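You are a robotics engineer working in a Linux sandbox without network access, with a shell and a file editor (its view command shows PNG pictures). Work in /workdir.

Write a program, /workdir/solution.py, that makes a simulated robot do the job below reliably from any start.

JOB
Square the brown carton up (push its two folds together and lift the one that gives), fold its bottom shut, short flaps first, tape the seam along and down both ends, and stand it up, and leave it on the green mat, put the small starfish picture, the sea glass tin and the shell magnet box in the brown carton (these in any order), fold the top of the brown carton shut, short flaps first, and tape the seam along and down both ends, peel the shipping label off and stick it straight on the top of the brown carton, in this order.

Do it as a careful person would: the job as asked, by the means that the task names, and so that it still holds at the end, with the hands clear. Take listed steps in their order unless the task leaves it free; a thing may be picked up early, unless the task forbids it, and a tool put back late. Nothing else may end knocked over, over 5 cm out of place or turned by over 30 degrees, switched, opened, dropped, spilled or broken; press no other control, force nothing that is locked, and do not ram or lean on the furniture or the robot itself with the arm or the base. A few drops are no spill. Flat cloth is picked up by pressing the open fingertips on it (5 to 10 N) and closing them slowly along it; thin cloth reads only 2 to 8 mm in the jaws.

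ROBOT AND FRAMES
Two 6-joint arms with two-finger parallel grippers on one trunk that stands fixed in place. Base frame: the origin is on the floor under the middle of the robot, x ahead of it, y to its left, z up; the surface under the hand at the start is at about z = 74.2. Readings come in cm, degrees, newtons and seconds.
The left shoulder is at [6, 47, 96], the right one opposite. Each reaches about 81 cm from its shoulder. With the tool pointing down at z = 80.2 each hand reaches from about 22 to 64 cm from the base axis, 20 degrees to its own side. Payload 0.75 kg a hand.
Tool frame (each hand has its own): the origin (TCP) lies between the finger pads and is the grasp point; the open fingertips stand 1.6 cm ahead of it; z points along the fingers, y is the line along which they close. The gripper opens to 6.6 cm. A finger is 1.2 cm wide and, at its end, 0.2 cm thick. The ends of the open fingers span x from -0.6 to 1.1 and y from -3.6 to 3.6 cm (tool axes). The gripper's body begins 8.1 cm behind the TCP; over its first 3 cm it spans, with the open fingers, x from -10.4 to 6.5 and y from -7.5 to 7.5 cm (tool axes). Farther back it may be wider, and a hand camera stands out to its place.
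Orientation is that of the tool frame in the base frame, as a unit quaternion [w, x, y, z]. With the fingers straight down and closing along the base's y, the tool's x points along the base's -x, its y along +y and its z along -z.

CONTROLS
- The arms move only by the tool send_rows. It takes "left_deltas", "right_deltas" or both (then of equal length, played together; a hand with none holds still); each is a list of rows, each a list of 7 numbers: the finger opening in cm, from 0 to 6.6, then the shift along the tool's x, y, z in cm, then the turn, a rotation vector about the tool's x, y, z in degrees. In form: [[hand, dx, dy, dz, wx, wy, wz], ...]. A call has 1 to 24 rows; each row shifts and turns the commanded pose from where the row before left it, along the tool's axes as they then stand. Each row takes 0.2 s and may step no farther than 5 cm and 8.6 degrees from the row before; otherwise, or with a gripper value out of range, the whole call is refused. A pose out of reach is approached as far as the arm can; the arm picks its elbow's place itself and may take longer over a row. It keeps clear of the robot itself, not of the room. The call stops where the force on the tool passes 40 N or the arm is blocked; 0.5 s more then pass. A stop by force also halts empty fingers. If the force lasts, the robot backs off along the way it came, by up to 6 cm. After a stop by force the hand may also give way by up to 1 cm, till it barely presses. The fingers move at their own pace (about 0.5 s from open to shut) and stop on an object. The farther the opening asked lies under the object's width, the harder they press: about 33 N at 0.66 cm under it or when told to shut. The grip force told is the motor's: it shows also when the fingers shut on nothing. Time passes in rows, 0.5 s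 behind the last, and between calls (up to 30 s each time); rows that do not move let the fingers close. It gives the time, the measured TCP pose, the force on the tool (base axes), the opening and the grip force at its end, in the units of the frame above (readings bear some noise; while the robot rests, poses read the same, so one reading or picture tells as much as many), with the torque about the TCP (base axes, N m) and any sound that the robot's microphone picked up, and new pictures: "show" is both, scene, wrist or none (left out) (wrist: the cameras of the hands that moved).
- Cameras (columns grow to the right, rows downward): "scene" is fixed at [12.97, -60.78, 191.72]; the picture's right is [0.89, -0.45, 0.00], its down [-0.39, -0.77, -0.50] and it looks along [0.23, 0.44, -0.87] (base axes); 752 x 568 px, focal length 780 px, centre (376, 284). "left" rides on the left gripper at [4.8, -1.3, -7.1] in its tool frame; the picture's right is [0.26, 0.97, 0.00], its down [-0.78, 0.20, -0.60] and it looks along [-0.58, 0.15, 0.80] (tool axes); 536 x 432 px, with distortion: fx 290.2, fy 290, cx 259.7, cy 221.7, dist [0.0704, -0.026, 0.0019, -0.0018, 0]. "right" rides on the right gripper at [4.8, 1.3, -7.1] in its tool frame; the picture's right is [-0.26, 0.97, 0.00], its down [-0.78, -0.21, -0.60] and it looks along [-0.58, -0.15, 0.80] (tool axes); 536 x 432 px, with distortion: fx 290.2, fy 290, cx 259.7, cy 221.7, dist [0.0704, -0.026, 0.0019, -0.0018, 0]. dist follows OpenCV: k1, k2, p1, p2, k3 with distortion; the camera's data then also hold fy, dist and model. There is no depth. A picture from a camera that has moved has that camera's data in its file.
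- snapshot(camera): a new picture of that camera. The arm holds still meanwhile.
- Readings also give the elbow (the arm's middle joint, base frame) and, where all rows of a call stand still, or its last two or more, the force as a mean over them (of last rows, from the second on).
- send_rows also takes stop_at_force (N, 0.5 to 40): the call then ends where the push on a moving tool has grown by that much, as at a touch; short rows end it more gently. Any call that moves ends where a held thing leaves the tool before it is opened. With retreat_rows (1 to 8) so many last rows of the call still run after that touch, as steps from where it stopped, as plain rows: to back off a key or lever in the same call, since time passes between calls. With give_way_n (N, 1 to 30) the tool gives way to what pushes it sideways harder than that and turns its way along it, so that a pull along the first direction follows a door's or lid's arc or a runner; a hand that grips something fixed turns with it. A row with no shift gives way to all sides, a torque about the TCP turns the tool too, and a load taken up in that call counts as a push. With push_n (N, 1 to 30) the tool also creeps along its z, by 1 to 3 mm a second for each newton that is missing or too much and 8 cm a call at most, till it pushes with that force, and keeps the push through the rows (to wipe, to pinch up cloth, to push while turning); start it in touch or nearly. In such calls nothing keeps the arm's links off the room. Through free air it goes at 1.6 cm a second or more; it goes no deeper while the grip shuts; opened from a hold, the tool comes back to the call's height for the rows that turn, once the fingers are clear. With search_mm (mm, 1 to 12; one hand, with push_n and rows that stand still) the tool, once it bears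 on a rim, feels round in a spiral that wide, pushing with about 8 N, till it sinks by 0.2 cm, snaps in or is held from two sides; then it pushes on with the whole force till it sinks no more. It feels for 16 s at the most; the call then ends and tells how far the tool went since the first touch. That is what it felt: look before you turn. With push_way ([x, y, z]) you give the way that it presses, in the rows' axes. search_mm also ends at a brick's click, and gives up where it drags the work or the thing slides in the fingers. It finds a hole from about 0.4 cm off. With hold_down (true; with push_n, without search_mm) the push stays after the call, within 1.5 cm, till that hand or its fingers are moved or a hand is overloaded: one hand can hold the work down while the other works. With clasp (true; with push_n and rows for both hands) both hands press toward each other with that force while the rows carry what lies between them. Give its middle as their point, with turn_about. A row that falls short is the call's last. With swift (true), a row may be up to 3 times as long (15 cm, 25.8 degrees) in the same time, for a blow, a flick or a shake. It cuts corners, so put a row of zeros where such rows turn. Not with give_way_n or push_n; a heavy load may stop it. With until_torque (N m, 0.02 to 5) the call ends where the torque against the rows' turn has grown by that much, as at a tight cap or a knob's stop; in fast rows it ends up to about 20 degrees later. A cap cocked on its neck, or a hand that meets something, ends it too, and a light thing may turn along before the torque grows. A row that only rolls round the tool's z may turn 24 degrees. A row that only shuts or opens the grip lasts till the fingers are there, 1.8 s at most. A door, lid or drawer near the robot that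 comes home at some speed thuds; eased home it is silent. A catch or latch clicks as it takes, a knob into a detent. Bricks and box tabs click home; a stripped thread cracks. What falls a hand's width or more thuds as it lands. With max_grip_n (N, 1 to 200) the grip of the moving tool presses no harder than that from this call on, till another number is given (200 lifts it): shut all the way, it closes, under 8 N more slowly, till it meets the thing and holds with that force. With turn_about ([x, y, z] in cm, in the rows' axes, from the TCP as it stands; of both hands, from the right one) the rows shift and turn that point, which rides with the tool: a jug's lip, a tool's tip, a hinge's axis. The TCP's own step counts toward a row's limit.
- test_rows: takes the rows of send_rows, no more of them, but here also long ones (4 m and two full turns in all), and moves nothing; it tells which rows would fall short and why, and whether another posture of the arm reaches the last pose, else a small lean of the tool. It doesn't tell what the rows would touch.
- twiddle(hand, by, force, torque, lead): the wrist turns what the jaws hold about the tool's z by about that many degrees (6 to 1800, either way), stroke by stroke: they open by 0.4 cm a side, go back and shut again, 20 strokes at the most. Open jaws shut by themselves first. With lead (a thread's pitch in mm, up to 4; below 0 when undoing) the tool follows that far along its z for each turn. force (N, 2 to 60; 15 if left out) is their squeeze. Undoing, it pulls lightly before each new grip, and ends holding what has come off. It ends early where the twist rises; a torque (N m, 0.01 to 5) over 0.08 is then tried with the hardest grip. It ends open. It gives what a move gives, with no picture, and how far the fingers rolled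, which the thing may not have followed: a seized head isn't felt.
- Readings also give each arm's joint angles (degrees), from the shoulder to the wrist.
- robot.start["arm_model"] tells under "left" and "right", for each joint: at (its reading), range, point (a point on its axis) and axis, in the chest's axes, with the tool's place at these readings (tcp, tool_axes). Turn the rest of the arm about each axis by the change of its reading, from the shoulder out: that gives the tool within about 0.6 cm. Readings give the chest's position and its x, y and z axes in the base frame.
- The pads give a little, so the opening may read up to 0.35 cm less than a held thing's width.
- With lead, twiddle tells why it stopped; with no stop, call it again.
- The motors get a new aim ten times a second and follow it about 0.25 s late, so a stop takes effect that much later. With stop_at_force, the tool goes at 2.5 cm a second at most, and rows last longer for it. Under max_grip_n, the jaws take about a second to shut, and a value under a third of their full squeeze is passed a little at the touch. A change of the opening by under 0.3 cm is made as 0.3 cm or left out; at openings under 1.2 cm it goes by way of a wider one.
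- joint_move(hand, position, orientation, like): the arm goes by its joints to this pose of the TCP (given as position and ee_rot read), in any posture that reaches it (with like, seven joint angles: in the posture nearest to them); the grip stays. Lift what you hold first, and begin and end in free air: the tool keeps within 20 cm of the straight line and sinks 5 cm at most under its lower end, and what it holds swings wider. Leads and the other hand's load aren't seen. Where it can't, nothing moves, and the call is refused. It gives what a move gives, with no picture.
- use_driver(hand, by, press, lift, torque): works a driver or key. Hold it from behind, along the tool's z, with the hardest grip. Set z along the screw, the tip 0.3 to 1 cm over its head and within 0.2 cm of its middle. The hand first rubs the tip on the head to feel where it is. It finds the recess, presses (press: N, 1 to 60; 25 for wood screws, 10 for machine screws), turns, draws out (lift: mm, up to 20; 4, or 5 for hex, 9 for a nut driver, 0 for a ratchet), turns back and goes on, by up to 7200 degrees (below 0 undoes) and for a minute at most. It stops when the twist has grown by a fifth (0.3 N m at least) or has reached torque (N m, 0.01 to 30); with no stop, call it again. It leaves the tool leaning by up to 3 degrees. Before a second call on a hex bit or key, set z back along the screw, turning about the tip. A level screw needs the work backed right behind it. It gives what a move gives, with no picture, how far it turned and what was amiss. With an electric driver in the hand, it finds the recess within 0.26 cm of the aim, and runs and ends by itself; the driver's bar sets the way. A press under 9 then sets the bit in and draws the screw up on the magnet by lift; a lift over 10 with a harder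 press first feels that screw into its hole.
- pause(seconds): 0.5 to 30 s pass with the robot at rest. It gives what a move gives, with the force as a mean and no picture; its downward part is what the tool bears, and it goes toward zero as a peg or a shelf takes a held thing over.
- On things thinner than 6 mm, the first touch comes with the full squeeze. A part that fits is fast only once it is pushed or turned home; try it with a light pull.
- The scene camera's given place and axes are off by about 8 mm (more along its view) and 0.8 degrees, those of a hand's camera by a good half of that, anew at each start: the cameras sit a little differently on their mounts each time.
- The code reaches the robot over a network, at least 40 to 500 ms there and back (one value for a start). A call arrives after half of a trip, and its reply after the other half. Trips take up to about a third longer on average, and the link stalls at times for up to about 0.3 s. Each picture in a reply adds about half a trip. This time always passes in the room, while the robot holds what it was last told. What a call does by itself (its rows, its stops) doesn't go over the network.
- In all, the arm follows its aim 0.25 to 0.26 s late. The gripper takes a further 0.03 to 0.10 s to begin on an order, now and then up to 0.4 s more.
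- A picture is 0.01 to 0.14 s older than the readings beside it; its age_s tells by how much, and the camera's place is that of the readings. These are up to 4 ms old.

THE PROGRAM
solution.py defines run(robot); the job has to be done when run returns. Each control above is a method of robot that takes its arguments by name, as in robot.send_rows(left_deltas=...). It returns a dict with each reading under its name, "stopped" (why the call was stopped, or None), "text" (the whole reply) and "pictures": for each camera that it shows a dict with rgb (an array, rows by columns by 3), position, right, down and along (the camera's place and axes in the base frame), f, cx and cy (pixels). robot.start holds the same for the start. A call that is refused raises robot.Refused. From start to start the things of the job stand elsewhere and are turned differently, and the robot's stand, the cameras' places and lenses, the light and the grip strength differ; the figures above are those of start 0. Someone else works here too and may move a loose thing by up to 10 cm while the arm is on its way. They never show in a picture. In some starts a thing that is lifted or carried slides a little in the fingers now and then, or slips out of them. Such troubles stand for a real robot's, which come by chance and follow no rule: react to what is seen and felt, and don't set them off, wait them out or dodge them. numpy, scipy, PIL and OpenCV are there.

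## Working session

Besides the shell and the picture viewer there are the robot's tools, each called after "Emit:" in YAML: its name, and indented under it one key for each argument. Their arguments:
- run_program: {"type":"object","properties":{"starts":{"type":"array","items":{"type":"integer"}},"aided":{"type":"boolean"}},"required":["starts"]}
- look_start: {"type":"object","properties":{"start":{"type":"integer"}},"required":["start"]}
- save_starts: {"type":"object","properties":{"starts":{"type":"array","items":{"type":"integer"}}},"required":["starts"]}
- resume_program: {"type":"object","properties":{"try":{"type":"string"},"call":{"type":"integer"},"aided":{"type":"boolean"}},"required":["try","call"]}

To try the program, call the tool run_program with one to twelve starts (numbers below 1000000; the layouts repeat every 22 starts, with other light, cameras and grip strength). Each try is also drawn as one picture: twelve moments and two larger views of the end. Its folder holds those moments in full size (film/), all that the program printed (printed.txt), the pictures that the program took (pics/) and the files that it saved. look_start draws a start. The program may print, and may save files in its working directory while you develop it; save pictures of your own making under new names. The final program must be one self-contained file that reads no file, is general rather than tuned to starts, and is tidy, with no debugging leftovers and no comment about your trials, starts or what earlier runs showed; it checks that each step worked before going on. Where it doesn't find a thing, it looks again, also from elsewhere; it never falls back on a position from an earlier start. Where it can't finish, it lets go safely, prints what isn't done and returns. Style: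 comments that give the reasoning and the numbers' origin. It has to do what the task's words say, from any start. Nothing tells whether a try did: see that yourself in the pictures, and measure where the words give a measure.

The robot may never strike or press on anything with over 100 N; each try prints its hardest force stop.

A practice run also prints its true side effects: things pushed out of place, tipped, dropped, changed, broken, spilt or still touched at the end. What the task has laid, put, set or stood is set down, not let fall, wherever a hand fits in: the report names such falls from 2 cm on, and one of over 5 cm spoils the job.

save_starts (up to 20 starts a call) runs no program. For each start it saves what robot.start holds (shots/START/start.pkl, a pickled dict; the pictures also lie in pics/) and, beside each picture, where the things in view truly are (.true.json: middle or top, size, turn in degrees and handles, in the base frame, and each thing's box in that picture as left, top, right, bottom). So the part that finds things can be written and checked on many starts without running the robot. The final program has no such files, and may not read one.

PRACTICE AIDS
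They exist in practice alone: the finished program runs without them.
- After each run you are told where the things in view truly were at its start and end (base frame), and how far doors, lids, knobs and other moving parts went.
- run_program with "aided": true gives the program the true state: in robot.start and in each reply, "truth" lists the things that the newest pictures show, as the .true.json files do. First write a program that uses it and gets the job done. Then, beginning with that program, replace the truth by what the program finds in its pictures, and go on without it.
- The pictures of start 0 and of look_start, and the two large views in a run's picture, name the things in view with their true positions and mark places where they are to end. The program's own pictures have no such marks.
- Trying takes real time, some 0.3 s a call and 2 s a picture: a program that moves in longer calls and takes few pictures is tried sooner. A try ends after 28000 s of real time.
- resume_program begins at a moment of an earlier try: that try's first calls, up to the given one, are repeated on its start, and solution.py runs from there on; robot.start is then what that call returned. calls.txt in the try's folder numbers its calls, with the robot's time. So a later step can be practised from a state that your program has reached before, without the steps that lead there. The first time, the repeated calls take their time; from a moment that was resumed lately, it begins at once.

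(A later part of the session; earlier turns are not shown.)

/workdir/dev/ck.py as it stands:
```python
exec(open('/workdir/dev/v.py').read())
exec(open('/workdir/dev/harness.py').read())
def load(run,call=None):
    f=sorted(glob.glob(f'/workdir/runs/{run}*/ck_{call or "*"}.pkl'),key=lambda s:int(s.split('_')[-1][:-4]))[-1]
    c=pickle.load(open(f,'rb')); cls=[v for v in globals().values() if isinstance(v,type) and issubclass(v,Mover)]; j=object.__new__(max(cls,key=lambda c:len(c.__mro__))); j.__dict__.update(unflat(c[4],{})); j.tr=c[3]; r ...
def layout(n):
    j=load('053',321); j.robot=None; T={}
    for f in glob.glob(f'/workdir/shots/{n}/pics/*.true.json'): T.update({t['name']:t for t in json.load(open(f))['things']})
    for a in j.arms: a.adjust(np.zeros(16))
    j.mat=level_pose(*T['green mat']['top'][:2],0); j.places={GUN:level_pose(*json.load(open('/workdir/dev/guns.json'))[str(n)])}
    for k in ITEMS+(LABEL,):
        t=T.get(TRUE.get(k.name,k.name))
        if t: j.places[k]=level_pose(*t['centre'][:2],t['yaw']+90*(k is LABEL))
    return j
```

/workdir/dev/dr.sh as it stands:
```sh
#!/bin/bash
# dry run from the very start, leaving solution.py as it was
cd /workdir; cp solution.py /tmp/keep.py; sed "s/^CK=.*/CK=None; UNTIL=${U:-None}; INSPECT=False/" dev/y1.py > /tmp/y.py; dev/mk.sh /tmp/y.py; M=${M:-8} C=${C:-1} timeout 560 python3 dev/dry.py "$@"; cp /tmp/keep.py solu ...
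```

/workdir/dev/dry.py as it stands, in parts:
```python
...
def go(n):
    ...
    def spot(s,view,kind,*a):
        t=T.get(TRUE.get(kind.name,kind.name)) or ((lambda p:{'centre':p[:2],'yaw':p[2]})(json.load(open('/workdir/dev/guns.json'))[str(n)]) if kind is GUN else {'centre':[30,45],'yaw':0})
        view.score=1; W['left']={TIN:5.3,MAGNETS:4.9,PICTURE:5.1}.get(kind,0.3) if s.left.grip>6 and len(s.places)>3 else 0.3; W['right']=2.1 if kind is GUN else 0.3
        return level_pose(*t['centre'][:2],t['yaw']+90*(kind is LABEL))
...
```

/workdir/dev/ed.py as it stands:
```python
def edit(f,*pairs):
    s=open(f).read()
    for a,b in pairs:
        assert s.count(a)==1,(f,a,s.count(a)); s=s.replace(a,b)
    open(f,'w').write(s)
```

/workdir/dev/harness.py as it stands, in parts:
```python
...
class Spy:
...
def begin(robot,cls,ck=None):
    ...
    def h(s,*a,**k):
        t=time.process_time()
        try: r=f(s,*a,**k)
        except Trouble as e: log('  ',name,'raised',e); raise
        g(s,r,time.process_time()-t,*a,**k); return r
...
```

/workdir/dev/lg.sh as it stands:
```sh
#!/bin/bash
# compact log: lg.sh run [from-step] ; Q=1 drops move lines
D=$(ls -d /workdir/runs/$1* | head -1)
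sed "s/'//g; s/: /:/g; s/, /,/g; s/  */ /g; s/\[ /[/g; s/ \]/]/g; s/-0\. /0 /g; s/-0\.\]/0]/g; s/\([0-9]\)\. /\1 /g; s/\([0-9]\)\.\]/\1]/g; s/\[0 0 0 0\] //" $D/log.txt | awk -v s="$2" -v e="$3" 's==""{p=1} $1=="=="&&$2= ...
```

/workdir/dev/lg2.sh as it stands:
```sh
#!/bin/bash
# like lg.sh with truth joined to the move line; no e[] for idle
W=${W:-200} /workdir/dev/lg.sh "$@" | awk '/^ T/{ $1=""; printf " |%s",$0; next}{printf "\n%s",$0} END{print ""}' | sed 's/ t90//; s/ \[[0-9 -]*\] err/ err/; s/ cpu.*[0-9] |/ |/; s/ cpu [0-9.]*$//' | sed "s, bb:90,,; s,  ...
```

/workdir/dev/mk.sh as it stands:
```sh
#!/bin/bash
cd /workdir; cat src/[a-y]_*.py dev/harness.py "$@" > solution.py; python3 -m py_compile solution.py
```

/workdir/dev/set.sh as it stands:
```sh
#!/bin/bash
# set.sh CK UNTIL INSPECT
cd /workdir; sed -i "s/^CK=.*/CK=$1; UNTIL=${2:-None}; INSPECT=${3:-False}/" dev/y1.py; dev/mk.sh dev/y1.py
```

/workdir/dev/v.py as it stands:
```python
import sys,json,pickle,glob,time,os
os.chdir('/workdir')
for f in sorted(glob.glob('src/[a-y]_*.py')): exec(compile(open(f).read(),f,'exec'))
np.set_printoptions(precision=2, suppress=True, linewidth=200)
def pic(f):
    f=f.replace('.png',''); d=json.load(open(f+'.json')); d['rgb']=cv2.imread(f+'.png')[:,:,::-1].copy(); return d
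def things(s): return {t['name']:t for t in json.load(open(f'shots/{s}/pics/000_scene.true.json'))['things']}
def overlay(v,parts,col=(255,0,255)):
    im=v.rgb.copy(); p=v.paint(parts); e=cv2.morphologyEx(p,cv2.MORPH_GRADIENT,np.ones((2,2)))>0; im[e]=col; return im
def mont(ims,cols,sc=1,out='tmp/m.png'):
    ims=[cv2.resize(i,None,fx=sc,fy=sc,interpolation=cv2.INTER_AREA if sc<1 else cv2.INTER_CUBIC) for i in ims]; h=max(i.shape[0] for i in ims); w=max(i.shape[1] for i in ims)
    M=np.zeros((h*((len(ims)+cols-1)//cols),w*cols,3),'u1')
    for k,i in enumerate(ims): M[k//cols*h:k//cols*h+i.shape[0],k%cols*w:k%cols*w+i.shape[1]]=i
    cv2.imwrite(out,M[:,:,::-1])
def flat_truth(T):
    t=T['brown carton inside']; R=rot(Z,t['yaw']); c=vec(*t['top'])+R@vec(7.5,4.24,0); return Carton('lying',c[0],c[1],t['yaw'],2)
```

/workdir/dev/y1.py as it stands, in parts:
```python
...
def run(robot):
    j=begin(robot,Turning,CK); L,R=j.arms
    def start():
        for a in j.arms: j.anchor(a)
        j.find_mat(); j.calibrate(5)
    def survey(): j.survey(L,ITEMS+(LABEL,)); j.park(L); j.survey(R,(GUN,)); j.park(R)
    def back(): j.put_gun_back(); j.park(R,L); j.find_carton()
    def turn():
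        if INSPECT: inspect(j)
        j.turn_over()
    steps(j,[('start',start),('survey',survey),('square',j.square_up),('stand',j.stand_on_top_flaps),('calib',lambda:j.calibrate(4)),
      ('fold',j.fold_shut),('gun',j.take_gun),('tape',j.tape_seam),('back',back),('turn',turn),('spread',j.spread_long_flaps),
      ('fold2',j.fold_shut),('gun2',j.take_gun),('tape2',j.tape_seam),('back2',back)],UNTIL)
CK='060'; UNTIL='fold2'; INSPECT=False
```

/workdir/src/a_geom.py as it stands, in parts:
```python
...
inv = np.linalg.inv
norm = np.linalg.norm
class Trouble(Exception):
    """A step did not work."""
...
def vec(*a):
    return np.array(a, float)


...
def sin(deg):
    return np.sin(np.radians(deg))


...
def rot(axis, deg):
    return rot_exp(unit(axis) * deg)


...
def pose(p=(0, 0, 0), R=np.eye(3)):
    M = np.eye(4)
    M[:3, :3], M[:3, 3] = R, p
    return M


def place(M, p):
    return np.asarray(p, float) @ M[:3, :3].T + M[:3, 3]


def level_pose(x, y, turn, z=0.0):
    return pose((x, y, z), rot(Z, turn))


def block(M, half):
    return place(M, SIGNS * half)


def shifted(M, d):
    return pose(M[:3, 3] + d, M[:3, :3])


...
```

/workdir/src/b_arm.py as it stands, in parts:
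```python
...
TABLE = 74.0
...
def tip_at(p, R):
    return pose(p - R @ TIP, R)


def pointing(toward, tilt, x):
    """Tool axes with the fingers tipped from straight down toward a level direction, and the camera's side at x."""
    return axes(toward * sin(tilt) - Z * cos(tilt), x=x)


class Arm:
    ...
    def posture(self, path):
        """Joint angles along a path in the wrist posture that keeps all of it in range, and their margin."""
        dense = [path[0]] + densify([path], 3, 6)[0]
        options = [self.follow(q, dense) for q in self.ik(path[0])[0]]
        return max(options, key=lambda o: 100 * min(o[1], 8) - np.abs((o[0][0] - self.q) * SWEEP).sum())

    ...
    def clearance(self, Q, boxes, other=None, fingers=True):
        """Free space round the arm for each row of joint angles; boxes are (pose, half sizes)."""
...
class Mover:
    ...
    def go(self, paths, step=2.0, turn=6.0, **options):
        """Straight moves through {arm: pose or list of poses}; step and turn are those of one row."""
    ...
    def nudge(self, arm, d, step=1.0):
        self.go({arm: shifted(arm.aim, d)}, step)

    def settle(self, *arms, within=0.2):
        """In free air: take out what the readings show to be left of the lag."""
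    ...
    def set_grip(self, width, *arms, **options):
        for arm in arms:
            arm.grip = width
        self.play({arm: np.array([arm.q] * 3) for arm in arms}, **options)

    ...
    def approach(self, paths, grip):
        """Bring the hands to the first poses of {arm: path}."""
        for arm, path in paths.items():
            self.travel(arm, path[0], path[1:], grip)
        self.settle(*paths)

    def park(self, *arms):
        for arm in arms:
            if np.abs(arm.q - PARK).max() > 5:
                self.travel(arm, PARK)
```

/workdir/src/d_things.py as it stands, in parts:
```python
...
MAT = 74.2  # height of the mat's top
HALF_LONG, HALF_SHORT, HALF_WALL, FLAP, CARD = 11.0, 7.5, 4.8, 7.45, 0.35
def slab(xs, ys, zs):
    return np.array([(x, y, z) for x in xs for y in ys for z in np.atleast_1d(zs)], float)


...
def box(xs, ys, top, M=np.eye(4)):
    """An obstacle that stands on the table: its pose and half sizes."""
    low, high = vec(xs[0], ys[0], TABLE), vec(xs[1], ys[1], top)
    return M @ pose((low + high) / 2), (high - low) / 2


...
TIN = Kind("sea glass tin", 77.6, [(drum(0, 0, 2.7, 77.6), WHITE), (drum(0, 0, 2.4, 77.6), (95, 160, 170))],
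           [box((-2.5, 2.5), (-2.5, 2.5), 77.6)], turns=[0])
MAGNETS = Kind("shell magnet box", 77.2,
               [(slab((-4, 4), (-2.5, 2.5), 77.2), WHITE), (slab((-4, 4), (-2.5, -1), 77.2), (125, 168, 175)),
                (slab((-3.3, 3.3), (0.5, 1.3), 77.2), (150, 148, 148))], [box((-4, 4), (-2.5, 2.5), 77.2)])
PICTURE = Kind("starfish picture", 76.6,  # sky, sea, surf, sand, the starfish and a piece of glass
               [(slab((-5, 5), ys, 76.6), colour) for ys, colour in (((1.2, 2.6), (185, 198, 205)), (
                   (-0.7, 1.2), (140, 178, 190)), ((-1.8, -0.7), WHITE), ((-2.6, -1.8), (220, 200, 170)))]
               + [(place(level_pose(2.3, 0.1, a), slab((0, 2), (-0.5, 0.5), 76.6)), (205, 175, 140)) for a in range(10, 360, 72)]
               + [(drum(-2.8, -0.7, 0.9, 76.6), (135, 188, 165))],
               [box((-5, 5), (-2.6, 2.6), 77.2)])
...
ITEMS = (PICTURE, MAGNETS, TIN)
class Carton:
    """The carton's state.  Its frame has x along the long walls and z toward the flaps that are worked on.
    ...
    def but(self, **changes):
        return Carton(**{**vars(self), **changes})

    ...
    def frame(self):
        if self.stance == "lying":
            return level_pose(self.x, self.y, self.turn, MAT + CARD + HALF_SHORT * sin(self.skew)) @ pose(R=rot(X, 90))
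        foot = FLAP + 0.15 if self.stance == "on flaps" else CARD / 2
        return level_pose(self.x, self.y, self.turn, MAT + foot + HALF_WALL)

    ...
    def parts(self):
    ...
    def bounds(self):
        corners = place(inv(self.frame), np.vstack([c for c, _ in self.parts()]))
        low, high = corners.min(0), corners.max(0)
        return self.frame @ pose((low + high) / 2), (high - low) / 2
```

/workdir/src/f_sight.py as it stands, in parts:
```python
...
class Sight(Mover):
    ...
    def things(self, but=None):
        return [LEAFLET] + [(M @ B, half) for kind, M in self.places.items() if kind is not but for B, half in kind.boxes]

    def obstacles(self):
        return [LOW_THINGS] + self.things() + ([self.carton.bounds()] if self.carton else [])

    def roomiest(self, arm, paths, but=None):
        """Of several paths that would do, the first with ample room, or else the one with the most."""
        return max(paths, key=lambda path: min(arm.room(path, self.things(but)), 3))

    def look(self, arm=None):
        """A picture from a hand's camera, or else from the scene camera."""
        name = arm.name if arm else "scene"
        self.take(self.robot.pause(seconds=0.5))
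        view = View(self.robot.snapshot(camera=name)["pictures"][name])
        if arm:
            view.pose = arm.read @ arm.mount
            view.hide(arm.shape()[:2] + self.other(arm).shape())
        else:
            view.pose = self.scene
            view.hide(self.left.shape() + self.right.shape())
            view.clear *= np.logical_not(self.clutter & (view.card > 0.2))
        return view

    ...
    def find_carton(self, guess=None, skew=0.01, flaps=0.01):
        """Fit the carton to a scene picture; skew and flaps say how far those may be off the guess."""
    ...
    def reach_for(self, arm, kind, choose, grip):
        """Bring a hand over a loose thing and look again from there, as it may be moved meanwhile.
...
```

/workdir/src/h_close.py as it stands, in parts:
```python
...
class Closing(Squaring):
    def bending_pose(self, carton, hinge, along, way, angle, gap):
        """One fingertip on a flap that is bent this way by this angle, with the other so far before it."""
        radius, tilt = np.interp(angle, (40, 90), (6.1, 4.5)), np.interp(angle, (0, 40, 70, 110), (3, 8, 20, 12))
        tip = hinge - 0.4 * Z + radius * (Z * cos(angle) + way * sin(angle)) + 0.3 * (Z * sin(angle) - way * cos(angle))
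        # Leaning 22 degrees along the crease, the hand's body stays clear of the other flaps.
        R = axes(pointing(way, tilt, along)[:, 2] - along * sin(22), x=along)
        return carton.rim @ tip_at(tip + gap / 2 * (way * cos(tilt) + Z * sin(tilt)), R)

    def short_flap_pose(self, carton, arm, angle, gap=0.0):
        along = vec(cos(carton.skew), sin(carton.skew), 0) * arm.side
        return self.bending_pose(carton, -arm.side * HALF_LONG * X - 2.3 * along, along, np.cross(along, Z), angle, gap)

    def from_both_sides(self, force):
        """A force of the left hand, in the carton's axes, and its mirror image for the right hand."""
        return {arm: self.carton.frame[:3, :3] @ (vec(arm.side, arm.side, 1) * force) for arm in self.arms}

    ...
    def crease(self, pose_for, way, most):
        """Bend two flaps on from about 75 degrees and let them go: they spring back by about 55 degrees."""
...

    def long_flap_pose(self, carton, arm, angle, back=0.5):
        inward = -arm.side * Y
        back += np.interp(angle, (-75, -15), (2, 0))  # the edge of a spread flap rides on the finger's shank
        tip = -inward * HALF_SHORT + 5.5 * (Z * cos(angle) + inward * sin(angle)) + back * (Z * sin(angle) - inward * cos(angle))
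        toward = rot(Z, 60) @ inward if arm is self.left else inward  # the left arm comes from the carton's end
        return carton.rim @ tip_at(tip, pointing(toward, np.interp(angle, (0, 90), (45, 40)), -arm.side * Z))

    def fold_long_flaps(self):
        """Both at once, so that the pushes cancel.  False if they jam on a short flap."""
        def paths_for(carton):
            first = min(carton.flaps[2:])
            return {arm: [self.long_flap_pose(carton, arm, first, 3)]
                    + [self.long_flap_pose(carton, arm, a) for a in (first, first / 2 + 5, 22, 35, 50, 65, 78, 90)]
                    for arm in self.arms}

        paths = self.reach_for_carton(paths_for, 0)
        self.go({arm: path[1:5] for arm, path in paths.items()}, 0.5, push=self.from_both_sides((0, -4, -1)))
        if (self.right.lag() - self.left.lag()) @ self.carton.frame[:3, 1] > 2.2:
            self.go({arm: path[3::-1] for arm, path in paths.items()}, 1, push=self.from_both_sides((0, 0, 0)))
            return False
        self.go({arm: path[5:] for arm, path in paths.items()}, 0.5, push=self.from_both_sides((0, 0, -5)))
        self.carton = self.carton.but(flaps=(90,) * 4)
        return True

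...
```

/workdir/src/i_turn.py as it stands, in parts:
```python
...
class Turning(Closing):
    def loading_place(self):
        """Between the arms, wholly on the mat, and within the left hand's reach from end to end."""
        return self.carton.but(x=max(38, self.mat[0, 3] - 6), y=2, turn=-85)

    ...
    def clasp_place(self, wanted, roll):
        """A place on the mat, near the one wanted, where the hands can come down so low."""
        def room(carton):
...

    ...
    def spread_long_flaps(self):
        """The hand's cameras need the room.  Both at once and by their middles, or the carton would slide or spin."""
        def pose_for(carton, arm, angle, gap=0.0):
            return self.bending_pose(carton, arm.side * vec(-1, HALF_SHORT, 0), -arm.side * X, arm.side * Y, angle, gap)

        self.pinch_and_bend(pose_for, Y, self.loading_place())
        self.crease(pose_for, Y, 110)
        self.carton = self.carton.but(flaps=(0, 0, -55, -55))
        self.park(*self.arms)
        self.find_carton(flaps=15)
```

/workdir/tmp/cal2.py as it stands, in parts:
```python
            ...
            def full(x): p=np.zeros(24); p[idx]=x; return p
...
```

```bash
cd /workdir; cat > src/j_load.py <<'E'
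# ----------------------------------------------------------------------------
# Putting the three things in: side by side, across the carton.
# ----------------------------------------------------------------------------
# Place along the carton, and the hand's lean toward the middle that keeps its body off the short flap.
SLOTS = {PICTURE: (6.6, 20), MAGNETS: (-6.6, -20), TIN: (0, 0)}
PITCH = 6  # toward the camera's side, which leaves both cameras the same room over the long flaps


class Loading(Turning):
    def pick_up(self, kind):
        """Take a thing by its long sides.  Returns its corners in the tool frame, or None if it is not held."""
        left, (body, half) = self.left, kind.boxes[0]

        def choose(M):
            def path(turn, pitch):
                grip = M @ level_pose(0, 0, turn) @ tip_at(Z * (TABLE + 2 * half[2] - 2.1), pointing(-X, pitch, X))
                return [grip @ pose((3, 0, -11)), shifted(grip, 4 * Z), grip]

            turns = range(0, 360, 30 if kind is TIN else 180)
            return self.roomiest(left, [path(turn, PITCH + more) for more in (0, -10, 10, -20, 20) for turn in turns], kind)

        path = self.reach_for(left, kind, choose, 6.6)
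        self.go({left: path[1]}, 1.5)
        self.settle(left, within=0.15)
        self.go({left: path[2]}, 0.7)
        self.settle(left, within=0.15)
        self.set_grip(0, left, max_grip_n=18)
        corners = block(inv(left.read) @ self.places[kind] @ body, half)
        if self.holds(kind):
            self.nudge(left, 2 * Z, 0.7)
        if not self.holds(kind):
            self.set_grip(6.6, left)
            self.nudge(left, 8 * Z, 1.5)
            return None
        return corners

    def holds(self, kind):
        return abs(self.left.width - 2 * kind.boxes[0][1][1]) < 0.7

    def slot_path(self, kind, corners):
        """From above the flaps down to where the thing's lowest corner is just over the floor."""
        along, lean = SLOTS[kind]
        floor = MAT + CARD * (2 if along else 1) + 0.25  # the short flaps do not reach to the middle

        def path(side):
            R = rot(Z, self.carton.turn) @ rot(Y, -lean) @ pointing(-side * Y, PITCH, side * Y)
            spots = corners @ R.T
            at = place(self.carton.frame, (along, 0, 0)) - spots.mean(0)
            down = pose((at[0], at[1], floor - spots[:, 2].min()), R)
            return [down @ pose(-back * Z) for back in (19, 3, 0)]

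        return max((path(side) for side in (1, -1)), key=lambda path: min(self.left.posture(path)[1], 15))

    def put_in(self, kind):
        left = self.left
        corners = self.pick_up(kind)
        if corners is None:
            return False
        home = self.places.pop(kind)
        left.load = np.column_stack([corners, np.full(len(corners), 1.0)])
        self.nudge(left, 6 * Z, 1.5)
        path = self.slot_path(kind, corners)
        self.approach({left: path}, 0)
        if self.holds(kind):
            self.find_carton()
            path = self.slot_path(kind, corners)
            self.go({left: path[:2]}, 1.2)
            self.settle(left)
            self.go({left: path[2]}, 0.5)
            self.settle(left, within=0.3)
        held = self.holds(kind)
        self.set_grip(min(left.width + 1, 6.6), left)
        left.load = np.zeros((0, 4))
        self.go({left: path[1::-1] if held else path[0]}, 1.2)
        if not held:
            self.places[kind] = home
        return held

    def load(self):
        for kind in ITEMS:
            if not any(self.put_in(kind) for _ in range(4)):
                raise Trouble("the %s could not be put in" % kind.name)
        self.park(self.left)


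E
python3 - <<'E'
exec(open('/workdir/dev/ed.py').read())
edit('src/i_turn.py',("self.crease(pose_for, Y, 110)","self.crease(pose_for, Y, 102)"),("(0, 0, -55, -55)","(0, 0, -62, -62)"))
edit('src/d_things.py',("[box((-2.5, 2.5), (-2.5, 2.5), 77.6)]","[box((-2.7, 2.7), (-2.7, 2.7), 77.6)]"))
edit('dev/y1.py',("('fold2',","('load',j.load),('fold2',"),("begin(robot,Turning,CK)","begin(robot,Loading,CK)\n    if j.at=='fold2' and TIN in j.places: j.at='load'\n    "),("\n    ; L,R","\n    L,R"))
E
cat > tmp/t2.py <<'E'
exec(open('/workdir/dev/ck.py').read())
def partboxes(c):
    out=[]
    for P,_ in c.parts():
        m=P.mean(0); A=np.array([P[4]-P[0],P[2]-P[0],P[1]-P[0]])/2; h=norm(A,axis=1); out.append((pose(m,(A/h[:,None]).T),h))
    return out
for n in range(20):
    j=layout(n); L=j.left; j.carton=Carton('on bottom',0,0,0,90,(0,0,-62,-62)); j.carton=j.loading_place(); out=''
    c=j.carton; P=place(c.frame,slab(np.linspace(-11.4,11.4,9),np.linspace(-7.9,7.9,9),0)); P[:,2]=76
    out+='room %.1f'%min(norm(np.maximum(np.abs(place(inv(M),P))-h,0),axis=1).min() for M,h in j.things())
    for kind in ITEMS:
        if kind not in j.places: continue
        def rf(arm,kind,choose,grip):
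            global PATH; L.grip=6.6; PATH=choose(j.places[kind]); raise Trouble()
        j.reach_for=rf
        try: j.pick_up(kind)
        except Trouble: pass
        g=PATH[2]; body,half=kind.boxes[0]; corners=block(inv(g)@j.places[kind]@body,half)
        out+=' | pitch %.0f room %.1f m %.0f'%(np.degrees(np.arcsin(-g[2,0])),L.room(PATH,j.things(kind)),L.posture(PATH)[1])
        p=j.slot_path(kind,corners); Q,m=L.posture(p); L.grip=6; out+=' slot m %.0f c %.1f'%(m,L.clearance(Q,partboxes(c)[0::3]+partboxes(c)[1::3],fingers=False).min())
        del j.places[kind]
    print(n,out)
E
timeout 300 python3 tmp/t2.py
```

```text
0 room 9.7 | pitch 6 room 7.0 m 49 slot m 15 c 0.4 | pitch 6 room 6.1 m 33 slot m -10 c 0.4 | pitch 6 room 6.8 m 40 slot m 17 c 0.4
1 room 6.2 | pitch 6 room 5.9 m 41 slot m 15 c 0.4 | pitch 6 room 6.2 m 39 slot m -10 c 0.4 | pitch 6 room 8.0 m 38 slot m 17 c 0.4
2 room 13.3 | pitch 6 room 4.1 m 34 slot m 15 c 0.4 | pitch 6 room 3.1 m 12 slot m -10 c 0.4 | pitch 6 room 3.8 m 15 slot m 17 c 0.4
3 room 10.6 | pitch 6 room 4.6 m 45 slot m 15 c 0.4 | pitch 6 room 6.4 m 35 slot m -10 c 0.4 | pitch 6 room 3.9 m 15 slot m 17 c 0.4
4 room 10.6 | pitch -4 room 1.8 m 45 slot m 16 c 0.4 | pitch 6 room 4.6 m 48 slot m -10 c 0.4
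5 room 12.2 | pitch 6 room 3.2 m 20 slot m 15 c 0.4 | pitch 6 room 3.8 m 36 slot m -10 c 0.4 | pitch 6 room 4.7 m 32 slot m 17 c 0.4
6 room 13.2 | pitch 6 room 4.0 m 44 slot m 15 c 0.4 | pitch 6 room 3.5 m 32 slot m -10 c 0.4 | pitch 6 room 8.1 m 37 slot m 17 c 0.4
7 room 6.7 | pitch 26 room 2.1 m 44 slot m 17 c 0.5 | pitch 6 room 8.0 m 35 slot m -19 c 0.4 | pitch 6 room 9.0 m 45 slot m 7 c 0.4
8 room 11.1 | pitch 6 room 6.5 m 48 slot m 15 c 0.4 | pitch 6 room 3.8 m 27 slot m -10 c 0.4 | pitch 6 room 6.5 m 45 slot m 17 c 0.4
9 room 9.4 | pitch 16 room 3.0 m 23 slot m 16 c 0.4 | pitch 6 room 3.4 m 32 slot m -10 c 0.4 | pitch 6 room 7.5 m 40 slot m 17 c 0.4
10 room 8.1 | pitch 6 room 3.3 m 35 slot m 15 c 0.4 | pitch 6 room 8.6 m 49 slot m -19 c 0.4 | pitch 16 room 3.9 m 16 slot m 6 c 0.9
11 room 9.8 | pitch 6 room 7.2 m 37 slot m 15 c 0.4 | pitch 16 room 3.4 m 35 slot m -20 c 0.4 | pitch 6 room 9.0 m 42 slot m 7 c 0.4
12 room 5.7 | pitch 6 room 4.5 m 28 slot m 15 c 0.4 | pitch 6 room 8.6 m 36 slot m -19 c 0.4 | pitch 6 room 9.0 m 44 slot m 7 c 0.4
13 room 10.1 | pitch 6 room 6.0 m 45 slot m 15 c 0.4 | pitch 6 room 7.0 m 43 slot m -10 c 0.4 | pitch 16 room 3.6 m 18 slot m 16 c 0.9
14 room 13.3 | pitch 6 room 3.2 m 26 slot m 15 c 0.4 | pitch 26 room 0.1 m 32 slot m -12 c 0.5 | pitch 6 room 6.0 m 42 slot m 17 c 0.4
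15 room 5.2 | pitch -4 room 1.4 m 16 slot m 16 c 0.4 | pitch 6 room 3.8 m 42 slot m -19 c 0.4 | pitch 6 room 4.7 m 19 slot m 7 c 0.4
16 room 6.7 | pitch 26 room 1.9 m 37 slot m 17 c 0.5 | pitch 6 room 3.9 m 38 slot m -19 c 0.4 | pitch 6 room 7.5 m 40 slot m 7 c 0.4
17 room 11.0 | pitch 16 room 0.2 m 1 slot m 16 c 0.4 | pitch 6 room 8.3 m 33 slot m -19 c 0.4 | pitch 6 room 9.0 m 47 slot m 7 c 0.4
18 room 12.8 | pitch 26 room 2.6 m 18 slot m 17 c 0.5 | pitch 6 room 3.1 m 33 slot m -10 c 0.4 | pitch 6 room 8.5 m 49 slot m 17 c 0.4
19 room 8.6 | pitch 6 room 4.1 m 40 slot m 15 c 0.4 | pitch 6 room 6.3 m 45 slot m -10 c 0.4 | pitch 6 room 9.0 m 38 slot m 17 c 0.4
```

```bash
cd /workdir; python3 - <<'E'
exec(open('/workdir/dev/ed.py').read())
edit('src/j_load.py',("""            return [down @ pose(-back * Z) for back in (19, 3, 0)]
""","""            above = tip_at(place(self.carton.rim, (0, 0, FLAP + 4.5)), rot(self.carton.frame[:3, 1], -10 + lean) @ R)
            return [above] + [down @ pose(-back * Z) for back in (7, 2.5, 0)]
"""),
("""            def path(turn, pitch):
                grip = M @ level_pose(0, 0, turn) @ tip_at(Z * (TABLE + 2 * half[2] - 2.1), pointing(-X, pitch, X))
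                return [grip @ pose((3, 0, -11)), shifted(grip, 4 * Z), grip]

            turns = range(0, 360, 30 if kind is TIN else 180)
            return self.roomiest(left, [path(turn, PITCH + more) for more in (0, -10, 10, -20, 20) for turn in turns], kind)
""","""            def path(turn, pitch, lean):
                R = rot(X, lean) @ pointing(-X, PITCH + pitch, X)
                grip = M @ level_pose(0, 0, turn) @ tip_at(Z * (TABLE + 2 * half[2] - 2.1), R)
                return [grip @ pose((3, 0, -11)), grip @ pose(-4 * Z), grip]

            slants = sorted(((pitch, lean) for pitch in range(-20, 21, 10) for lean in (0, 10, -10)), key=norm)
            paths = [path(turn, *slant) for slant in slants for turn in range(0, 360, 30 if kind is TIN else 180)]
            return max(paths, key=lambda path: min(left.room(path, self.things(but=kind)), 1.5))
"""),
("self.go({left: path[:2]}, 1.2)","self.go({left: path[:3]}, 1.2)"),("""            self.go({left: path[2]}, 0.5)
            self.settle(left, within=0.3)""","""            self.go({left: path[3]}, 0.5)
            self.settle(left, within=0.3)"""),("path[1::-1] if held","path[2::-1] if held"))
s=open('src/f_sight.py').read(); a=s.index("    def roomiest("); b=s.index("    def look(self")
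open('src/f_sight.py','w').write(s[:a]+s[b:])
E
sed -i "s/g=PATH\[2\];/g=PATH[2]; out+=' lean %.0f'%np.degrees(np.arcsin(g[2,1]));/" tmp/t2.py; timeout 300 python3 tmp/t2.py
```

```text
0 room 9.7 lean 0 | pitch 6 room 7.0 m 49 slot m 15 c 0.4 lean 0 | pitch 6 room 6.1 m 33 slot m 18 c 0.4 lean 0 | pitch 6 room 6.8 m 40 slot m 19 c 0.4
1 room 6.2 lean 0 | pitch 6 room 5.9 m 41 slot m 15 c 0.4 lean 0 | pitch 6 room 6.2 m 39 slot m 18 c 0.4 lean 0 | pitch 6 room 8.0 m 38 slot m 19 c 0.4
2 room 13.3 lean 0 | pitch 6 room 4.1 m 34 slot m 15 c 0.4 lean 0 | pitch 6 room 3.1 m 12 slot m 18 c 0.4 lean 0 | pitch 6 room 2.1 m 8 slot m 19 c 0.4
3 room 10.6 lean 0 | pitch 6 room 4.6 m 45 slot m 15 c 0.4 lean 0 | pitch 6 room 6.4 m 35 slot m 18 c 0.4 lean 0 | pitch 6 room 3.9 m 15 slot m 19 c 0.4
4 room 10.6 lean 0 | pitch -4 room 1.8 m 45 slot m 16 c 0.4 lean 0 | pitch 6 room 4.6 m 48 slot m 18 c 0.4
5 room 12.2 lean 0 | pitch 6 room 3.2 m 20 slot m 15 c 0.4 lean 0 | pitch 6 room 3.8 m 36 slot m 18 c 0.4 lean 0 | pitch 6 room 2.5 m 10 slot m 19 c 0.4
6 room 13.2 lean 0 | pitch 6 room 1.6 m 6 slot m 15 c 0.4 lean 0 | pitch 6 room 1.9 m 29 slot m 18 c 0.4 lean 0 | pitch 6 room 8.1 m 37 slot m 19 c 0.4
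7 room 6.7 lean 0 | pitch 6 room 1.8 m 36 slot m 15 c 0.4 lean 0 | pitch 6 room 8.0 m 35 slot m 7 c 0.4 lean 0 | pitch 6 room 9.0 m 45 slot m 14 c 0.4
8 room 11.1 lean 0 | pitch 6 room 6.5 m 48 slot m 15 c 0.4 lean 0 | pitch 6 room 3.8 m 27 slot m 18 c 0.4 lean 0 | pitch 6 room 6.5 m 45 slot m 19 c 0.4
9 room 9.4 lean 0 | pitch -4 room 2.1 m 40 slot m 16 c 0.4 lean 0 | pitch 6 room 3.4 m 32 slot m 18 c 0.4 lean 0 | pitch 6 room 7.5 m 40 slot m 19 c 0.4
10 room 8.1 lean 0 | pitch 6 room 3.3 m 35 slot m 15 c 0.4 lean 0 | pitch 6 room 8.6 m 49 slot m 7 c 0.4 lean 0 | pitch 6 room 2.3 m 9 slot m 14 c 0.4
11 room 9.8 lean 0 | pitch 6 room 7.2 m 37 slot m 15 c 0.4 lean 0 | pitch 6 room 3.0 m 30 slot m 7 c 0.4 lean 0 | pitch 6 room 9.0 m 42 slot m 14 c 0.4
12 room 5.7 lean 0 | pitch 6 room 4.5 m 28 slot m 15 c 0.4 lean 0 | pitch 6 room 8.6 m 36 slot m 7 c 0.4 lean 0 | pitch 6 room 9.0 m 44 slot m 14 c 0.4
13 room 10.1 lean 0 | pitch 6 room 6.0 m 45 slot m 15 c 0.4 lean 0 | pitch 6 room 7.0 m 43 slot m 18 c 0.4 lean 0 | pitch 6 room 2.0 m 23 slot m 19 c 0.4
14 room 13.3 lean 0 | pitch 6 room 3.2 m 26 slot m 15 c 0.4 lean -10 | pitch 26 room 0.9 m 31 slot m 17 c 0.4 lean 0 | pitch 6 room 6.0 m 42 slot m 19 c 0.4
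15 room 5.2 lean -10 | pitch 6 room 2.2 m 21 slot m 15 c 0.3 lean 0 | pitch 6 room 3.8 m 42 slot m 7 c 0.4 lean 0 | pitch 6 room 4.7 m 19 slot m 14 c 0.4
16 room 6.7 lean 0 | pitch 6 room 1.8 m 34 slot m 15 c 0.4 lean 0 | pitch 6 room 3.9 m 38 slot m 7 c 0.4 lean 0 | pitch 6 room 7.5 m 40 slot m 14 c 0.4
17 room 11.0 lean -10 | pitch 6 room 3.4 m 14 slot m 15 c 0.3 lean 0 | pitch 6 room 8.3 m 33 slot m 7 c 0.4 lean 0 | pitch 6 room 9.0 m 47 slot m 14 c 0.4
18 room 12.8 lean 0 | pitch 6 room 2.2 m 27 slot m 15 c 0.4 lean 0 | pitch 6 room 3.1 m 33 slot m 18 c 0.4 lean 0 | pitch 6 room 8.5 m 49 slot m 19 c 0.4
19 room 8.6 lean 0 | pitch 6 room 4.1 m 40 slot m 15 c 0.4 lean 0 | pitch 6 room 6.3 m 45 slot m 18 c 0.4 lean 0 | pitch 6 room 9.0 m 38 slot m 19 c 0.4
```

```bash
cd /workdir; dev/set.sh "'061'" "None"; sed -n 7,14p dev/y1.py
```

```text
def run(robot):
    j=begin(robot,Loading,CK)
    if j.at=='fold2' and TIN in j.places: j.at='load'
    L,R=j.arms
    def start():
        for a in j.arms: j.anchor(a)
        j.find_mat(); j.calibrate(5)
    def survey(): j.survey(L,ITEMS+(LABEL,)); j.park(L); j.survey(R,(GUN,)); j.park(R)
```

Emit:
resume_program:
  try: "061_start15"
  call: 400
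  aided: true

```text
start 15: the program ran to its end; ended at 1134 s after 105 calls; force stops 0; side effects: order carton front top is still touched; picture: runs/062_start15/film.png
truly, at the start (base frame, cm): brown carton middle [44.1, -5.3, 74.4], turned -108.0 degrees; green mat top [47.8, -6.5, 74.2], turned -90.0 degrees; small starfish picture middle [44.9, 22.7, 75.6], turned -11.0 degrees; brown carton inside top [40.1, -4.0, 82.0], turned -108.0 degrees; sea glass tin middle [34.0, 24.7, 75.8], turned -68.0 degrees; shell magnet box middle [43.9, 32.1, 75.6], turned 165.0 degrees; shipping label middle [58.0, 25.9, 81.5], turned -56.0 degrees; brown carton front bottom flap middle [35.9, -2.6, 74.4], turned to 0.0 degrees (shut 90.0, open 0.0); brown carton left bottom flap middle [37.3, 0.6, 75.0], turned to 0.0 degrees (shut 90.0, open 0.0); brown carton back bottom flap middle [31.3, -16.9, 75.3], turned to 0.0 degrees (shut 90.0, open 0.0); brown carton left wall middle [45.2, -1.9, 75.0], turned to 2.0 degrees (shut 90.0, open 0.0); brown carton back wall middle [39.5, -19.5, 75.3], turned to 178.0 degrees (shut 90.0, open 0.0); brown carton front top flap middle [52.3, -7.9, 74.4], turned to 0.0 degrees (shut 90.0, open 0.0); brown carton left top flap middle [53.0, -4.4, 75.0], turned to 0.0 degrees (shut 90.0, open 0.0); brown carton back top flap middle [47.7, -22.2, 75.3], turned to 0.0 degrees (shut 90.0, open 0.0); label feeder middle [60.1, 27.3, 77.7], turned -56.0 degrees
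truly, at the end (base frame, cm): brown carton middle [48.1, 0.2, 79.2], turned -50.0 degrees; green mat top [47.8, -6.5, 74.2], turned -90.0 degrees; small starfish picture middle [47.3, -10.1, 76.5], turned -138.0 degrees; sea glass tin middle [42.5, -4.7, 76.3], turned 144.0 degrees; shipping label middle [58.0, 25.9, 81.5], turned -56.0 degrees; brown carton front top flap middle [51.0, 2.7, 84.6], turned to -80.7 degrees (shut 90.0, open 0.0); brown carton right top flap middle [47.0, -10.5, 84.0], turned to 84.2 degrees (shut 90.0, open 0.0); brown carton front bottom flap middle [45.2, -2.2, 74.4], turned to 90.0 degrees (shut 90.0, open 0.0); brown carton right wall middle [49.5, -13.4, 79.2], turned to 89.2 degrees (shut 90.0, open 0.0); brown carton left top flap middle [37.6, 1.0, 84.2], turned to 81.9 degrees (shut 90.0, open 0.0); brown carton left bottom flap middle [37.6, 0.9, 74.7], turned to 89.7 degrees (shut 90.0, open 0.0); brown carton right bottom flap middle [47.0, -10.4, 74.7], turned to 89.7 degrees (shut 90.0, open 0.0); brown carton left wall middle [35.1, 3.8, 79.2], turned to 89.2 degrees (shut 90.0, open 0.0); brown carton back top flap middle [33.6, -12.1, 85.0], turned to -75.0 degrees (shut 90.0, open 0.0); brown carton back bottom flap middle [39.4, -7.3, 74.4], turned to 90.0 degrees (shut 90.0, open 0.0); brown carton back wall middle [36.5, -9.8, 79.2], turned to 90.8 degrees (shut 90.0, open 0.0)
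truly, parts that move: brown carton front bottom flap turns from 90 (shut) to 0 (open) degrees: 0 at the start, 0 to 90.2 on the way, 90 at the end; brown carton left bottom flap turns from 90 (shut) to 0 (open) degrees: 0 at the start, 0 to 89.9 on the way, 89.7 at the end; brown carton back bottom flap turns from 90 (shut) to 0 (open) degrees: 0 at the start, 0 to 90.1 on the way, 90 at the end; brown carton left wall turns from 90 (shut) to 0 (open) degrees: 2 at the start, 2 to 89.2 on the way, 89.2 at the end; brown carton back wall turns from 90 (shut) to 0 (open) degrees: 178 at the start, 90.8 to 178 on the way, 90.8 at the end; brown carton front top flap turns from 90 (shut) to 0 (open) degrees: 0 at the start, -120.7 to 2.6 on the way, -80.7 at the end; brown carton left top flap turns from 90 (shut) to 0 (open) degrees: 0 at the start, -0.8 to 135.6 on the way, 81.9 at the end; brown carton back top flap turns from 90 (shut) to 0 (open) degrees: 0 at the start, -125.9 to 2.6 on the way, -75 at the end
```

```bash
cd /workdir; dev/lg2.sh 062 | head -90
```

```text
resumed /workdir/runs/061_start15/ck_400.pkl fold2 0.4
== load call 400 t 902
 spot starfish picture 0.78 [44.9 22.6] -12 err [0 -0.1] -1
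406 l[45.4 22.3 79.1] e[0.1 -0.2 0] F[2 -2 0] g6.6 | bt:-76 ft:-67 C[49.4,2.6,79.2] y-84
410 l[45.3 22.6 75.5] e[0.4 0 0.4] F[1 0 1] g6.6
412 l[44.8 22.7 75] e[-0.1 0.1 -0.1] F[1 0 8] g5.2
413 l[44.5 22.8 76.5] e[-0.4 0.2 -0.6] F[0 0 -2] g5.2
414 l[44.8 22.6 82.7] e[-0.1 0 -0.4] F[0 0 -2] g5.2
 carton [42.1 1.3] turn -83.4 skew 90 err [0.2 -0.4] turn 0.6 skew 1 agree 0.98 misfit 772
422 l[42.5 -4.7 79.6] e[-0.1 -0.1 0.3] F[-4 4 -1] g5.2 | bt:-76 ft:-67 C[49.4,2.6,79.2] y-84
425 l[43.1 -5.4 76.9] e[0.1 0.1 -0.1] F[-3 4 0] g5.2
426 l[43.2 -5.7 76.9] e[0.2 -0.2 0] F[-2 2 1] g6.1
427 l[42.3 1.2 96.5] e[0.2 -0.1 0.5] F[-2 4 -2] g6.1 | bt:-76 ft:-67 C[49.4,2.6,79.2] y-84
 spot shell magnet box 0.75 [43.8 32.1] 164 err [-0.1 0] -1
433 l[43.5 31.9 79.3] e[0.1 -0.3 0.2] F[-3 1 1] g6.6 | bt:-76 ft:-67 C[49.4,2.6,79.2] y-84
437 l[43.8 32 75.2] e[0 -0.1 0.1] F[-3 1 1] g6.6
441 l[43.5 32.1 75] e[-0.3 0 -0.1] F[-1 0 1] g4.9
442 l[43.5 32.1 76.9] e[-0.3 0 -0.2] F[0 0 -3] g4.9
443 l[43.5 32.1 82.8] e[-0.3 0 -0.3] F[0 1 -3] g4.9
 carton [42.1 1.3] turn -83.3 skew 90 err [0.2 -0.4] turn 0.7 skew 1 agree 0.98 misfit 800
448 l[40.8 7 79.2] e[0 -0.1 -0.1] F[4 -7 -1] g4.9
449 l[41 7.8 76.9] e[0 -0.2 0] F[3 -5 -1] g4.9
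450 l[41 7.9 76.9] e[0 -0.1 -0.1] F[0 -2 0] g5.9
451 l[42.1 1.2 95.7] e[0 -0.1 -0.2] F[5 -6 2] g5.9
 spot sea glass tin 0.85 [33.9 24.6] 7 err [-0.1 -0.1] 75
457 l[34.4 24.7 79.7] e[0.1 0 0.2] F[0 0 1] g6.6 | bt:-76 ft:-67 C[49.4,2.6,79.2] y-84
461 l[34 24.7 75.6] e[0.1 0.1 0.1] F[1 0 2] g6.6
463 l[33.8 24.6 75.4] e[-0.1 0 -0.1] F[1 -1 5] g5.3
464 l[33.7 24.6 77.1] e[-0.2 0 -0.4] F[1 0 -4] g5.3
465 l[33.7 24.6 83.2] e[-0.2 0 -0.3] F[0 0 -4] g5.3
 carton [42.0 1.3] turn -83.4 skew 90 err [0.2 -0.4] turn 0.6 skew 1 agree 0.98 misfit 812
472 l[42 1.5 78.7] e[0.1 0.2 0] F[0 2 -1] g5.3
474 l[42 1.4 76.2] e[-0.2 0 0] F[-4 5 0] g5.3
475 l[42.2 1.3 76.3] e[0 0 0.1] F[-4 4 1] g6.3
476 l[41.9 1.2 95.8] e[-0.1 -0.2 -0.1] F[2 -2 0] g6.3
== fold2 call 478 t 1060
 carton [41.9 1.3] turn -83.3 skew 90 err [0.1 -0.4] turn 0.7 skew 1 agree 0.91 misfit 2529 | bt:-76 ft:-67 C[49.4,2.6,79.2] y-84
488 l[38.4 12.1 94.4] e[0.1 0.1 0.2] F[3 -1 0] g4.5 r[45.5 -9.5 94.3] e[-0.1 0 0.1] F[3 3 0] g4.5
489 l[38.4 12 90] e[0.1 0 0.3] F[0 0 0] g4.5 r[45.5 -9.4 90.1] e[-0.1 0.1 0.4] F[0 0 1] g4.5
493 l[38.5 12 89.9] e[0.1 0 0.2] F[1 1 7] g0.31 r[45.8 -9.7 89.6] e[0.2 -0.2 -0.1] F[-3 -3 -1] g0.31 | bt:-76 ft:-67 C[49.5,2.4,79.2] y-83
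494 l[35.3 3.6 89.8] e[0.1 0.2 0.1] F[0 2 -2] g0.29 r[52.6 -11.6 89.6] e[0.1 -0.3 -0.1] F[-4 -3 1] g0.31 | bt:-76 ft:-67 C[49.8,0.8,79.2] y-53
495 l[36.8 1.4 89.6] e[0 0.2 0.2] F[-5 8 3] g0.81 r[51.9 -10.3 89.5] e[1 -1 0.1] F[5 -5 2] g0.76 | bt:-76 ft:-67 lt:18 rt:14 C[49.9,0.7,79.2] y-52
496 l[38.1 -0.3 88.5] e[0 0.1 0.1] F[-5 7 1] g1.5 r[50.3 -8.2 88.6] e[0.7 -0.6 0.2] F[4 -4 3] g1.5 | bt:-76 ft:-67 lt:41 rt:37 C[49.8,0.9,79.2] y-52
497 l[39.3 -1.8 85.9] e[0.1 -0.1 0.3] F[5 -4 4] g3.1 r[48.6 -6.2 85.8] e[0 0.1 0.1] F[2 2 6] g3.2 | bt:-76 ft:-67 lt:74 rt:76 C[49.7,0.9,79.2] y-51
498 l[37.9 -0.4 83.5] e[-0.1 -0.1 0.1] F[-3 1 4] g0 r[49.5 -7.7 83.3] e[-0.1 0 -0.2] F[-1 2 5] g0 | bt:-76 ft:-67 lt:96 rt:97 C[49.7,0.9,79.2] y-51
499 l[37.3 0.5 80.6] e[0.1 -0.3 0.3] F[7 -9 3] g0 r[50.5 -8.9 80.3] e[0 -0.1 0] F[-2 4 6] g0 | bt:-76 lt:135 rt:138 C[49.7,0.9,79.2] y-51
503 l[37.6 0.9 87.9] e[0.1 0.6 -0.5] F[-3 4 0] g0 r[50.3 -8.5 88.2] e[0.2 -0.2 -0.2] F[0 0 -1] g0 | bt:-76 ft:-67 lt:82 rt:84 C[49.7,1.1,79.2] y-53
504 l[37.6 0.8 93.7] e[0 0.5 -0.8] F[0 0 -2] g0 r[50.3 -8.6 94.2] e[0.2 -0.2 -0.3] F[-1 -1 -2] g0
 try:return f(s,*a,**k)
 File "solution.py",line 461,in travel
 corners = plan(arm.q,goal,lambda Q:arm.clearance(Q,boxes,self.other(arm)))
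 File "solution.py",line 324,in plan
 raise Trouble("no free way for the arm")
<run_path>.Trouble:no free way for the arm
```

```bash
cd /workdir; python3 - <<'E'
exec(open('/workdir/dev/ed.py').read())
edit('src/d_things.py',("""        return self.frame @ pose((low + high) / 2), (high - low) / 2
""","""        return self.frame @ pose((low + high) / 2), (high - low) / 2

    def boxes(self):
        \"\"\"The carton as obstacles; flaps that are spread count by themselves, as a hand may go under them.\"\"\"
        boxes = [self.but(flaps=np.maximum(self.flaps, 0)).bounds()]
        for angle, (corners, _) in zip(self.flaps, self.parts()[1::3]):
            edges = (corners[[4, 2, 1]] - corners[0]).T / 2
            if angle < -10:
                boxes.append((pose(corners.mean(0), edges / norm(edges, axis=0)), norm(edges, axis=0)))
        return boxes
"""))
edit('src/f_sight.py',("([self.carton.bounds()] if self.carton else [])","(self.carton.boxes() if self.carton else [])"))
edit('src/i_turn.py',("self.crease(pose_for, Y, 102)","self.crease(pose_for, Y, 96)"),("(0, 0, -62, -62)","(0, 0, -52, -52)"))
edit('src/h_close.py',("""    def long_flap_pose(self, carton, arm, angle, back=0.5):
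        inward = -arm.side * Y
        back += np.interp(angle, (-75, -15), (2, 0))""","""    def long_flap_pose(self, carton, arm, angle):
        inward = -arm.side * Y
        back = np.interp(angle, (-75, -15), (2.5, 0.5))"""),
("""            first = min(carton.flaps[2:])
            return {arm: [self.long_flap_pose(carton, arm, first, 3)]
                    + [self.long_flap_pose(carton, arm, a) for a in (first, first / 2 + 5, 22, 35, 50, 65, 78, 90)]
                    for arm in self.arms}
""","""            first = min(carton.flaps[2:])
            angles = (first, first * 0.67 + 7, first * 0.33 + 14, 22, 35, 50, 65, 78, 90)
            paths = {arm: [self.long_flap_pose(carton, arm, angle) for angle in angles] for arm in self.arms}
            return {arm: [shifted(path[0], 3.5 * arm.side * carton.frame[:3, 1])] + path for arm, path in paths.items()}
"""),
("self.go({arm: path[1:5] for arm, path in paths.items()}, 0.5, push=self.from_both_sides((0, -4, -1)))","self.go({arm: path[1:6] for arm, path in paths.items()}, 0.5, push=self.from_both_sides((0, -4, -1)))"),
("self.go({arm: path[3::-1] for arm","self.go({arm: path[4::-1] for arm"),
("self.go({arm: path[5:] for arm, path in paths.items()}, 0.5, push=self.from_both_sides((0, 0, -5)))","self.go({arm: path[6:] for arm, path in paths.items()}, 0.5, push=self.from_both_sides((0, 0, -5)))"))
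edit('dev/y1.py',("    if j.at=='fold2' and TIN in j.places: j.at='load'\n",""))
E
cat dev/dry.py | grep -n "W\[" | head -3; sed -i "s/W\['left'\]={TIN:5.3,MAGNETS:4.9,PICTURE:5.1}.get(kind,0.3) if s.left.grip>6 and len(s.places)>3 else 0.3/W['left']={TIN:5.3,MAGNETS:4.9,PICTURE:5.1}.get(kind,0.3) if s.carton.stance=='on bottom' else 0.3/" dev/dry.py; dev/dr.sh 15 9 14
```

```text
34:        view.score=1; W['left']={TIN:5.3,MAGNETS:4.9,PICTURE:5.1}.get(kind,0.3) if s.left.grip>6 and len(s.places)>3 else 0.3; W['right']=2.1 if kind is GUN else 0.3
15 7s cpu == spread call 168 t 431 square_up.l:9/0.9 fold_shut.l:6/12.7 take_gun.r:13/-2.0 tape_seam.r:14/0.4 back.r:14/-3.4 turn.l:17/0.6 turn.r:12/0.8
  File "/workdir/solution.py", line 1691, in g
    try: return f(s,*a,**k)
                ~^^^^^^^^^^
  File "/workdir/solution.py", line 458, in travel
    raise Trouble("the path is out of the %s arm's range" % arm.name)
<run_path>.Trouble: the path is out of the left arm's range


9 11s cpu == end call 310 t 789 square_up.l:7/2.5 take_gun.r:3/-2.0 tape_seam.r:11/-1.7 back.r:4/-3.4 turn.l:16/0.9 load.l:16/-2.2
14 11s cpu == end call 310 t 784 square_up.l:7/2.4 take_gun.r:27/-2.0 tape_seam.r:11/-1.7 back.r:29/-3.4 turn.l:16/0.7 load.l:15/-2.3
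```

```bash
cd /workdir; cat > tmp/t3.py <<'E'
exec(open('/workdir/dev/ck.py').read())
for n in (0,7,9,10,12,15,16,13):
    j=layout(n); j.carton=Carton('on flaps',40,-4,-52,90,(90,)*4)
    goal=j.clasp_place(j.loading_place().but(stance="on bottom", flaps=(0, 0, 0, 0)), 180); j.carton=goal; L=j.loading_place()
    out=''
    for arm in j.arms:
        def pose_for(carton, angle, gap=0.0): return j.bending_pose(carton, arm.side * vec(-1, HALF_SHORT, 0), -arm.side * X, arm.side * Y, angle, gap)
        ps=[shifted(pose_for(goal,0),4.5*Z),pose_for(goal,0),pose_for(L,0),pose_for(L,45),pose_for(L,75),pose_for(L,96)]
        out+=str([round(arm.posture([p])[1]) for p in ps])+' %.0f'%arm.posture(ps)[1]
    print(n,goal.x,goal.y,goal.turn,out)
E
timeout 300 python3 tmp/t3.py
```

```text
0 38 -4 -85 [7, 13, 33, 30, 30, 28] 7[53, 50, 41, 42, 36, 36] 36
7 43.8 -4 -85 [-13, -7, 20, 16, 24, 21] -13[46, 43, 37, 38, 32, 33] 32
9 38 2 -85 [27, 33, 33, 30, 30, 28] 27[44, 41, 41, 42, 36, 36] 36
10 41.8 2 -85 [14, 20, 20, 16, 24, 21] 14[35, 37, 37, 38, 32, 33] 32
12 41.8 2 -95 [5, 11, 20, 16, 24, 21] 5[35, 37, 37, 38, 32, 33] 32
15 43.8 -4 -75 [-4, 2, 20, 16, 24, 21] -4[45, 42, 37, 38, 32, 33] 32
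16 41.8 0 -85 [7, 14, 20, 16, 24, 21] 7[42, 40, 37, 38, 32, 33] 32
13 38 0 -75 [28, 34, 33, 30, 30, 28] 28[46, 44, 41, 42, 36, 36] 36
```

```bash
cd /workdir; python3 - <<'E'
exec(open('/workdir/dev/ed.py').read())
edit('src/h_close.py',("def bending_pose(self, carton, hinge, along, way, angle, gap):","def bending_pose(self, carton, hinge, along, way, angle, gap, lean):"),
("# Leaning 22 degrees along the crease,","# Leaning along the crease,"),("- along * sin(22), x=along)","- along * np.tan(np.radians(lean)), x=along)"),
("np.cross(along, Z), angle, gap)","np.cross(along, Z), angle, gap, 21)"))
edit('src/i_turn.py',("arm.side * Y, angle, gap)","arm.side * Y, angle, gap, 36)"))
E
sed -i 's/arm.side \* Y, angle, gap)/arm.side * Y, angle, gap, 36)/' tmp/t3.py; timeout 300 python3 tmp/t3.py;  dev/dr.sh 15 7; dev/set.sh "'060'" None
```

```text
0 38 -4 -85 [29, 31, 39, 35, 34, 31] 29[58, 54, 46, 47, 41, 41] 41
7 43.8 -4 -85 [9, 14, 33, 29, 29, 26] 9[51, 47, 42, 43, 37, 37] 37
9 38 2 -85 [42, 39, 39, 35, 34, 31] 31[50, 46, 46, 47, 41, 41] 41
10 41.8 2 -85 [35, 33, 33, 29, 29, 26] 26[45, 42, 42, 43, 37, 37] 37
12 41.8 2 -95 [22, 28, 33, 29, 29, 26] 22[47, 43, 42, 43, 37, 37] 37
15 43.8 -4 -75 [20, 26, 33, 29, 29, 26] 20[48, 45, 42, 43, 37, 37] 37
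16 41.8 0 -85 [29, 31, 33, 29, 29, 26] 26[48, 45, 42, 43, 37, 37] 37
13 38 0 -75 [44, 41, 39, 35, 34, 31] 31[51, 47, 46, 47, 41, 41] 41
15 16s cpu == end call 310 t 800 square_up.l:9/0.9 fold_shut.l:6/5.4 take_gun.r:13/-2.0 tape_seam.r:10/-2.1 back.r:14/-3.4 turn.l:17/0.6 turn.r:12/0.8 load.l:7/-2.2
7 12s cpu == end call 308 t 794 square_up.l:7/2.5 fold_shut.l:6/5.4 take_gun.r:17/-2.0 tape_seam.r:10/-2.1 back.r:18/-3.4 turn.l:17/0.0 turn.r:18/0.8 load.l:7/-2.2
```

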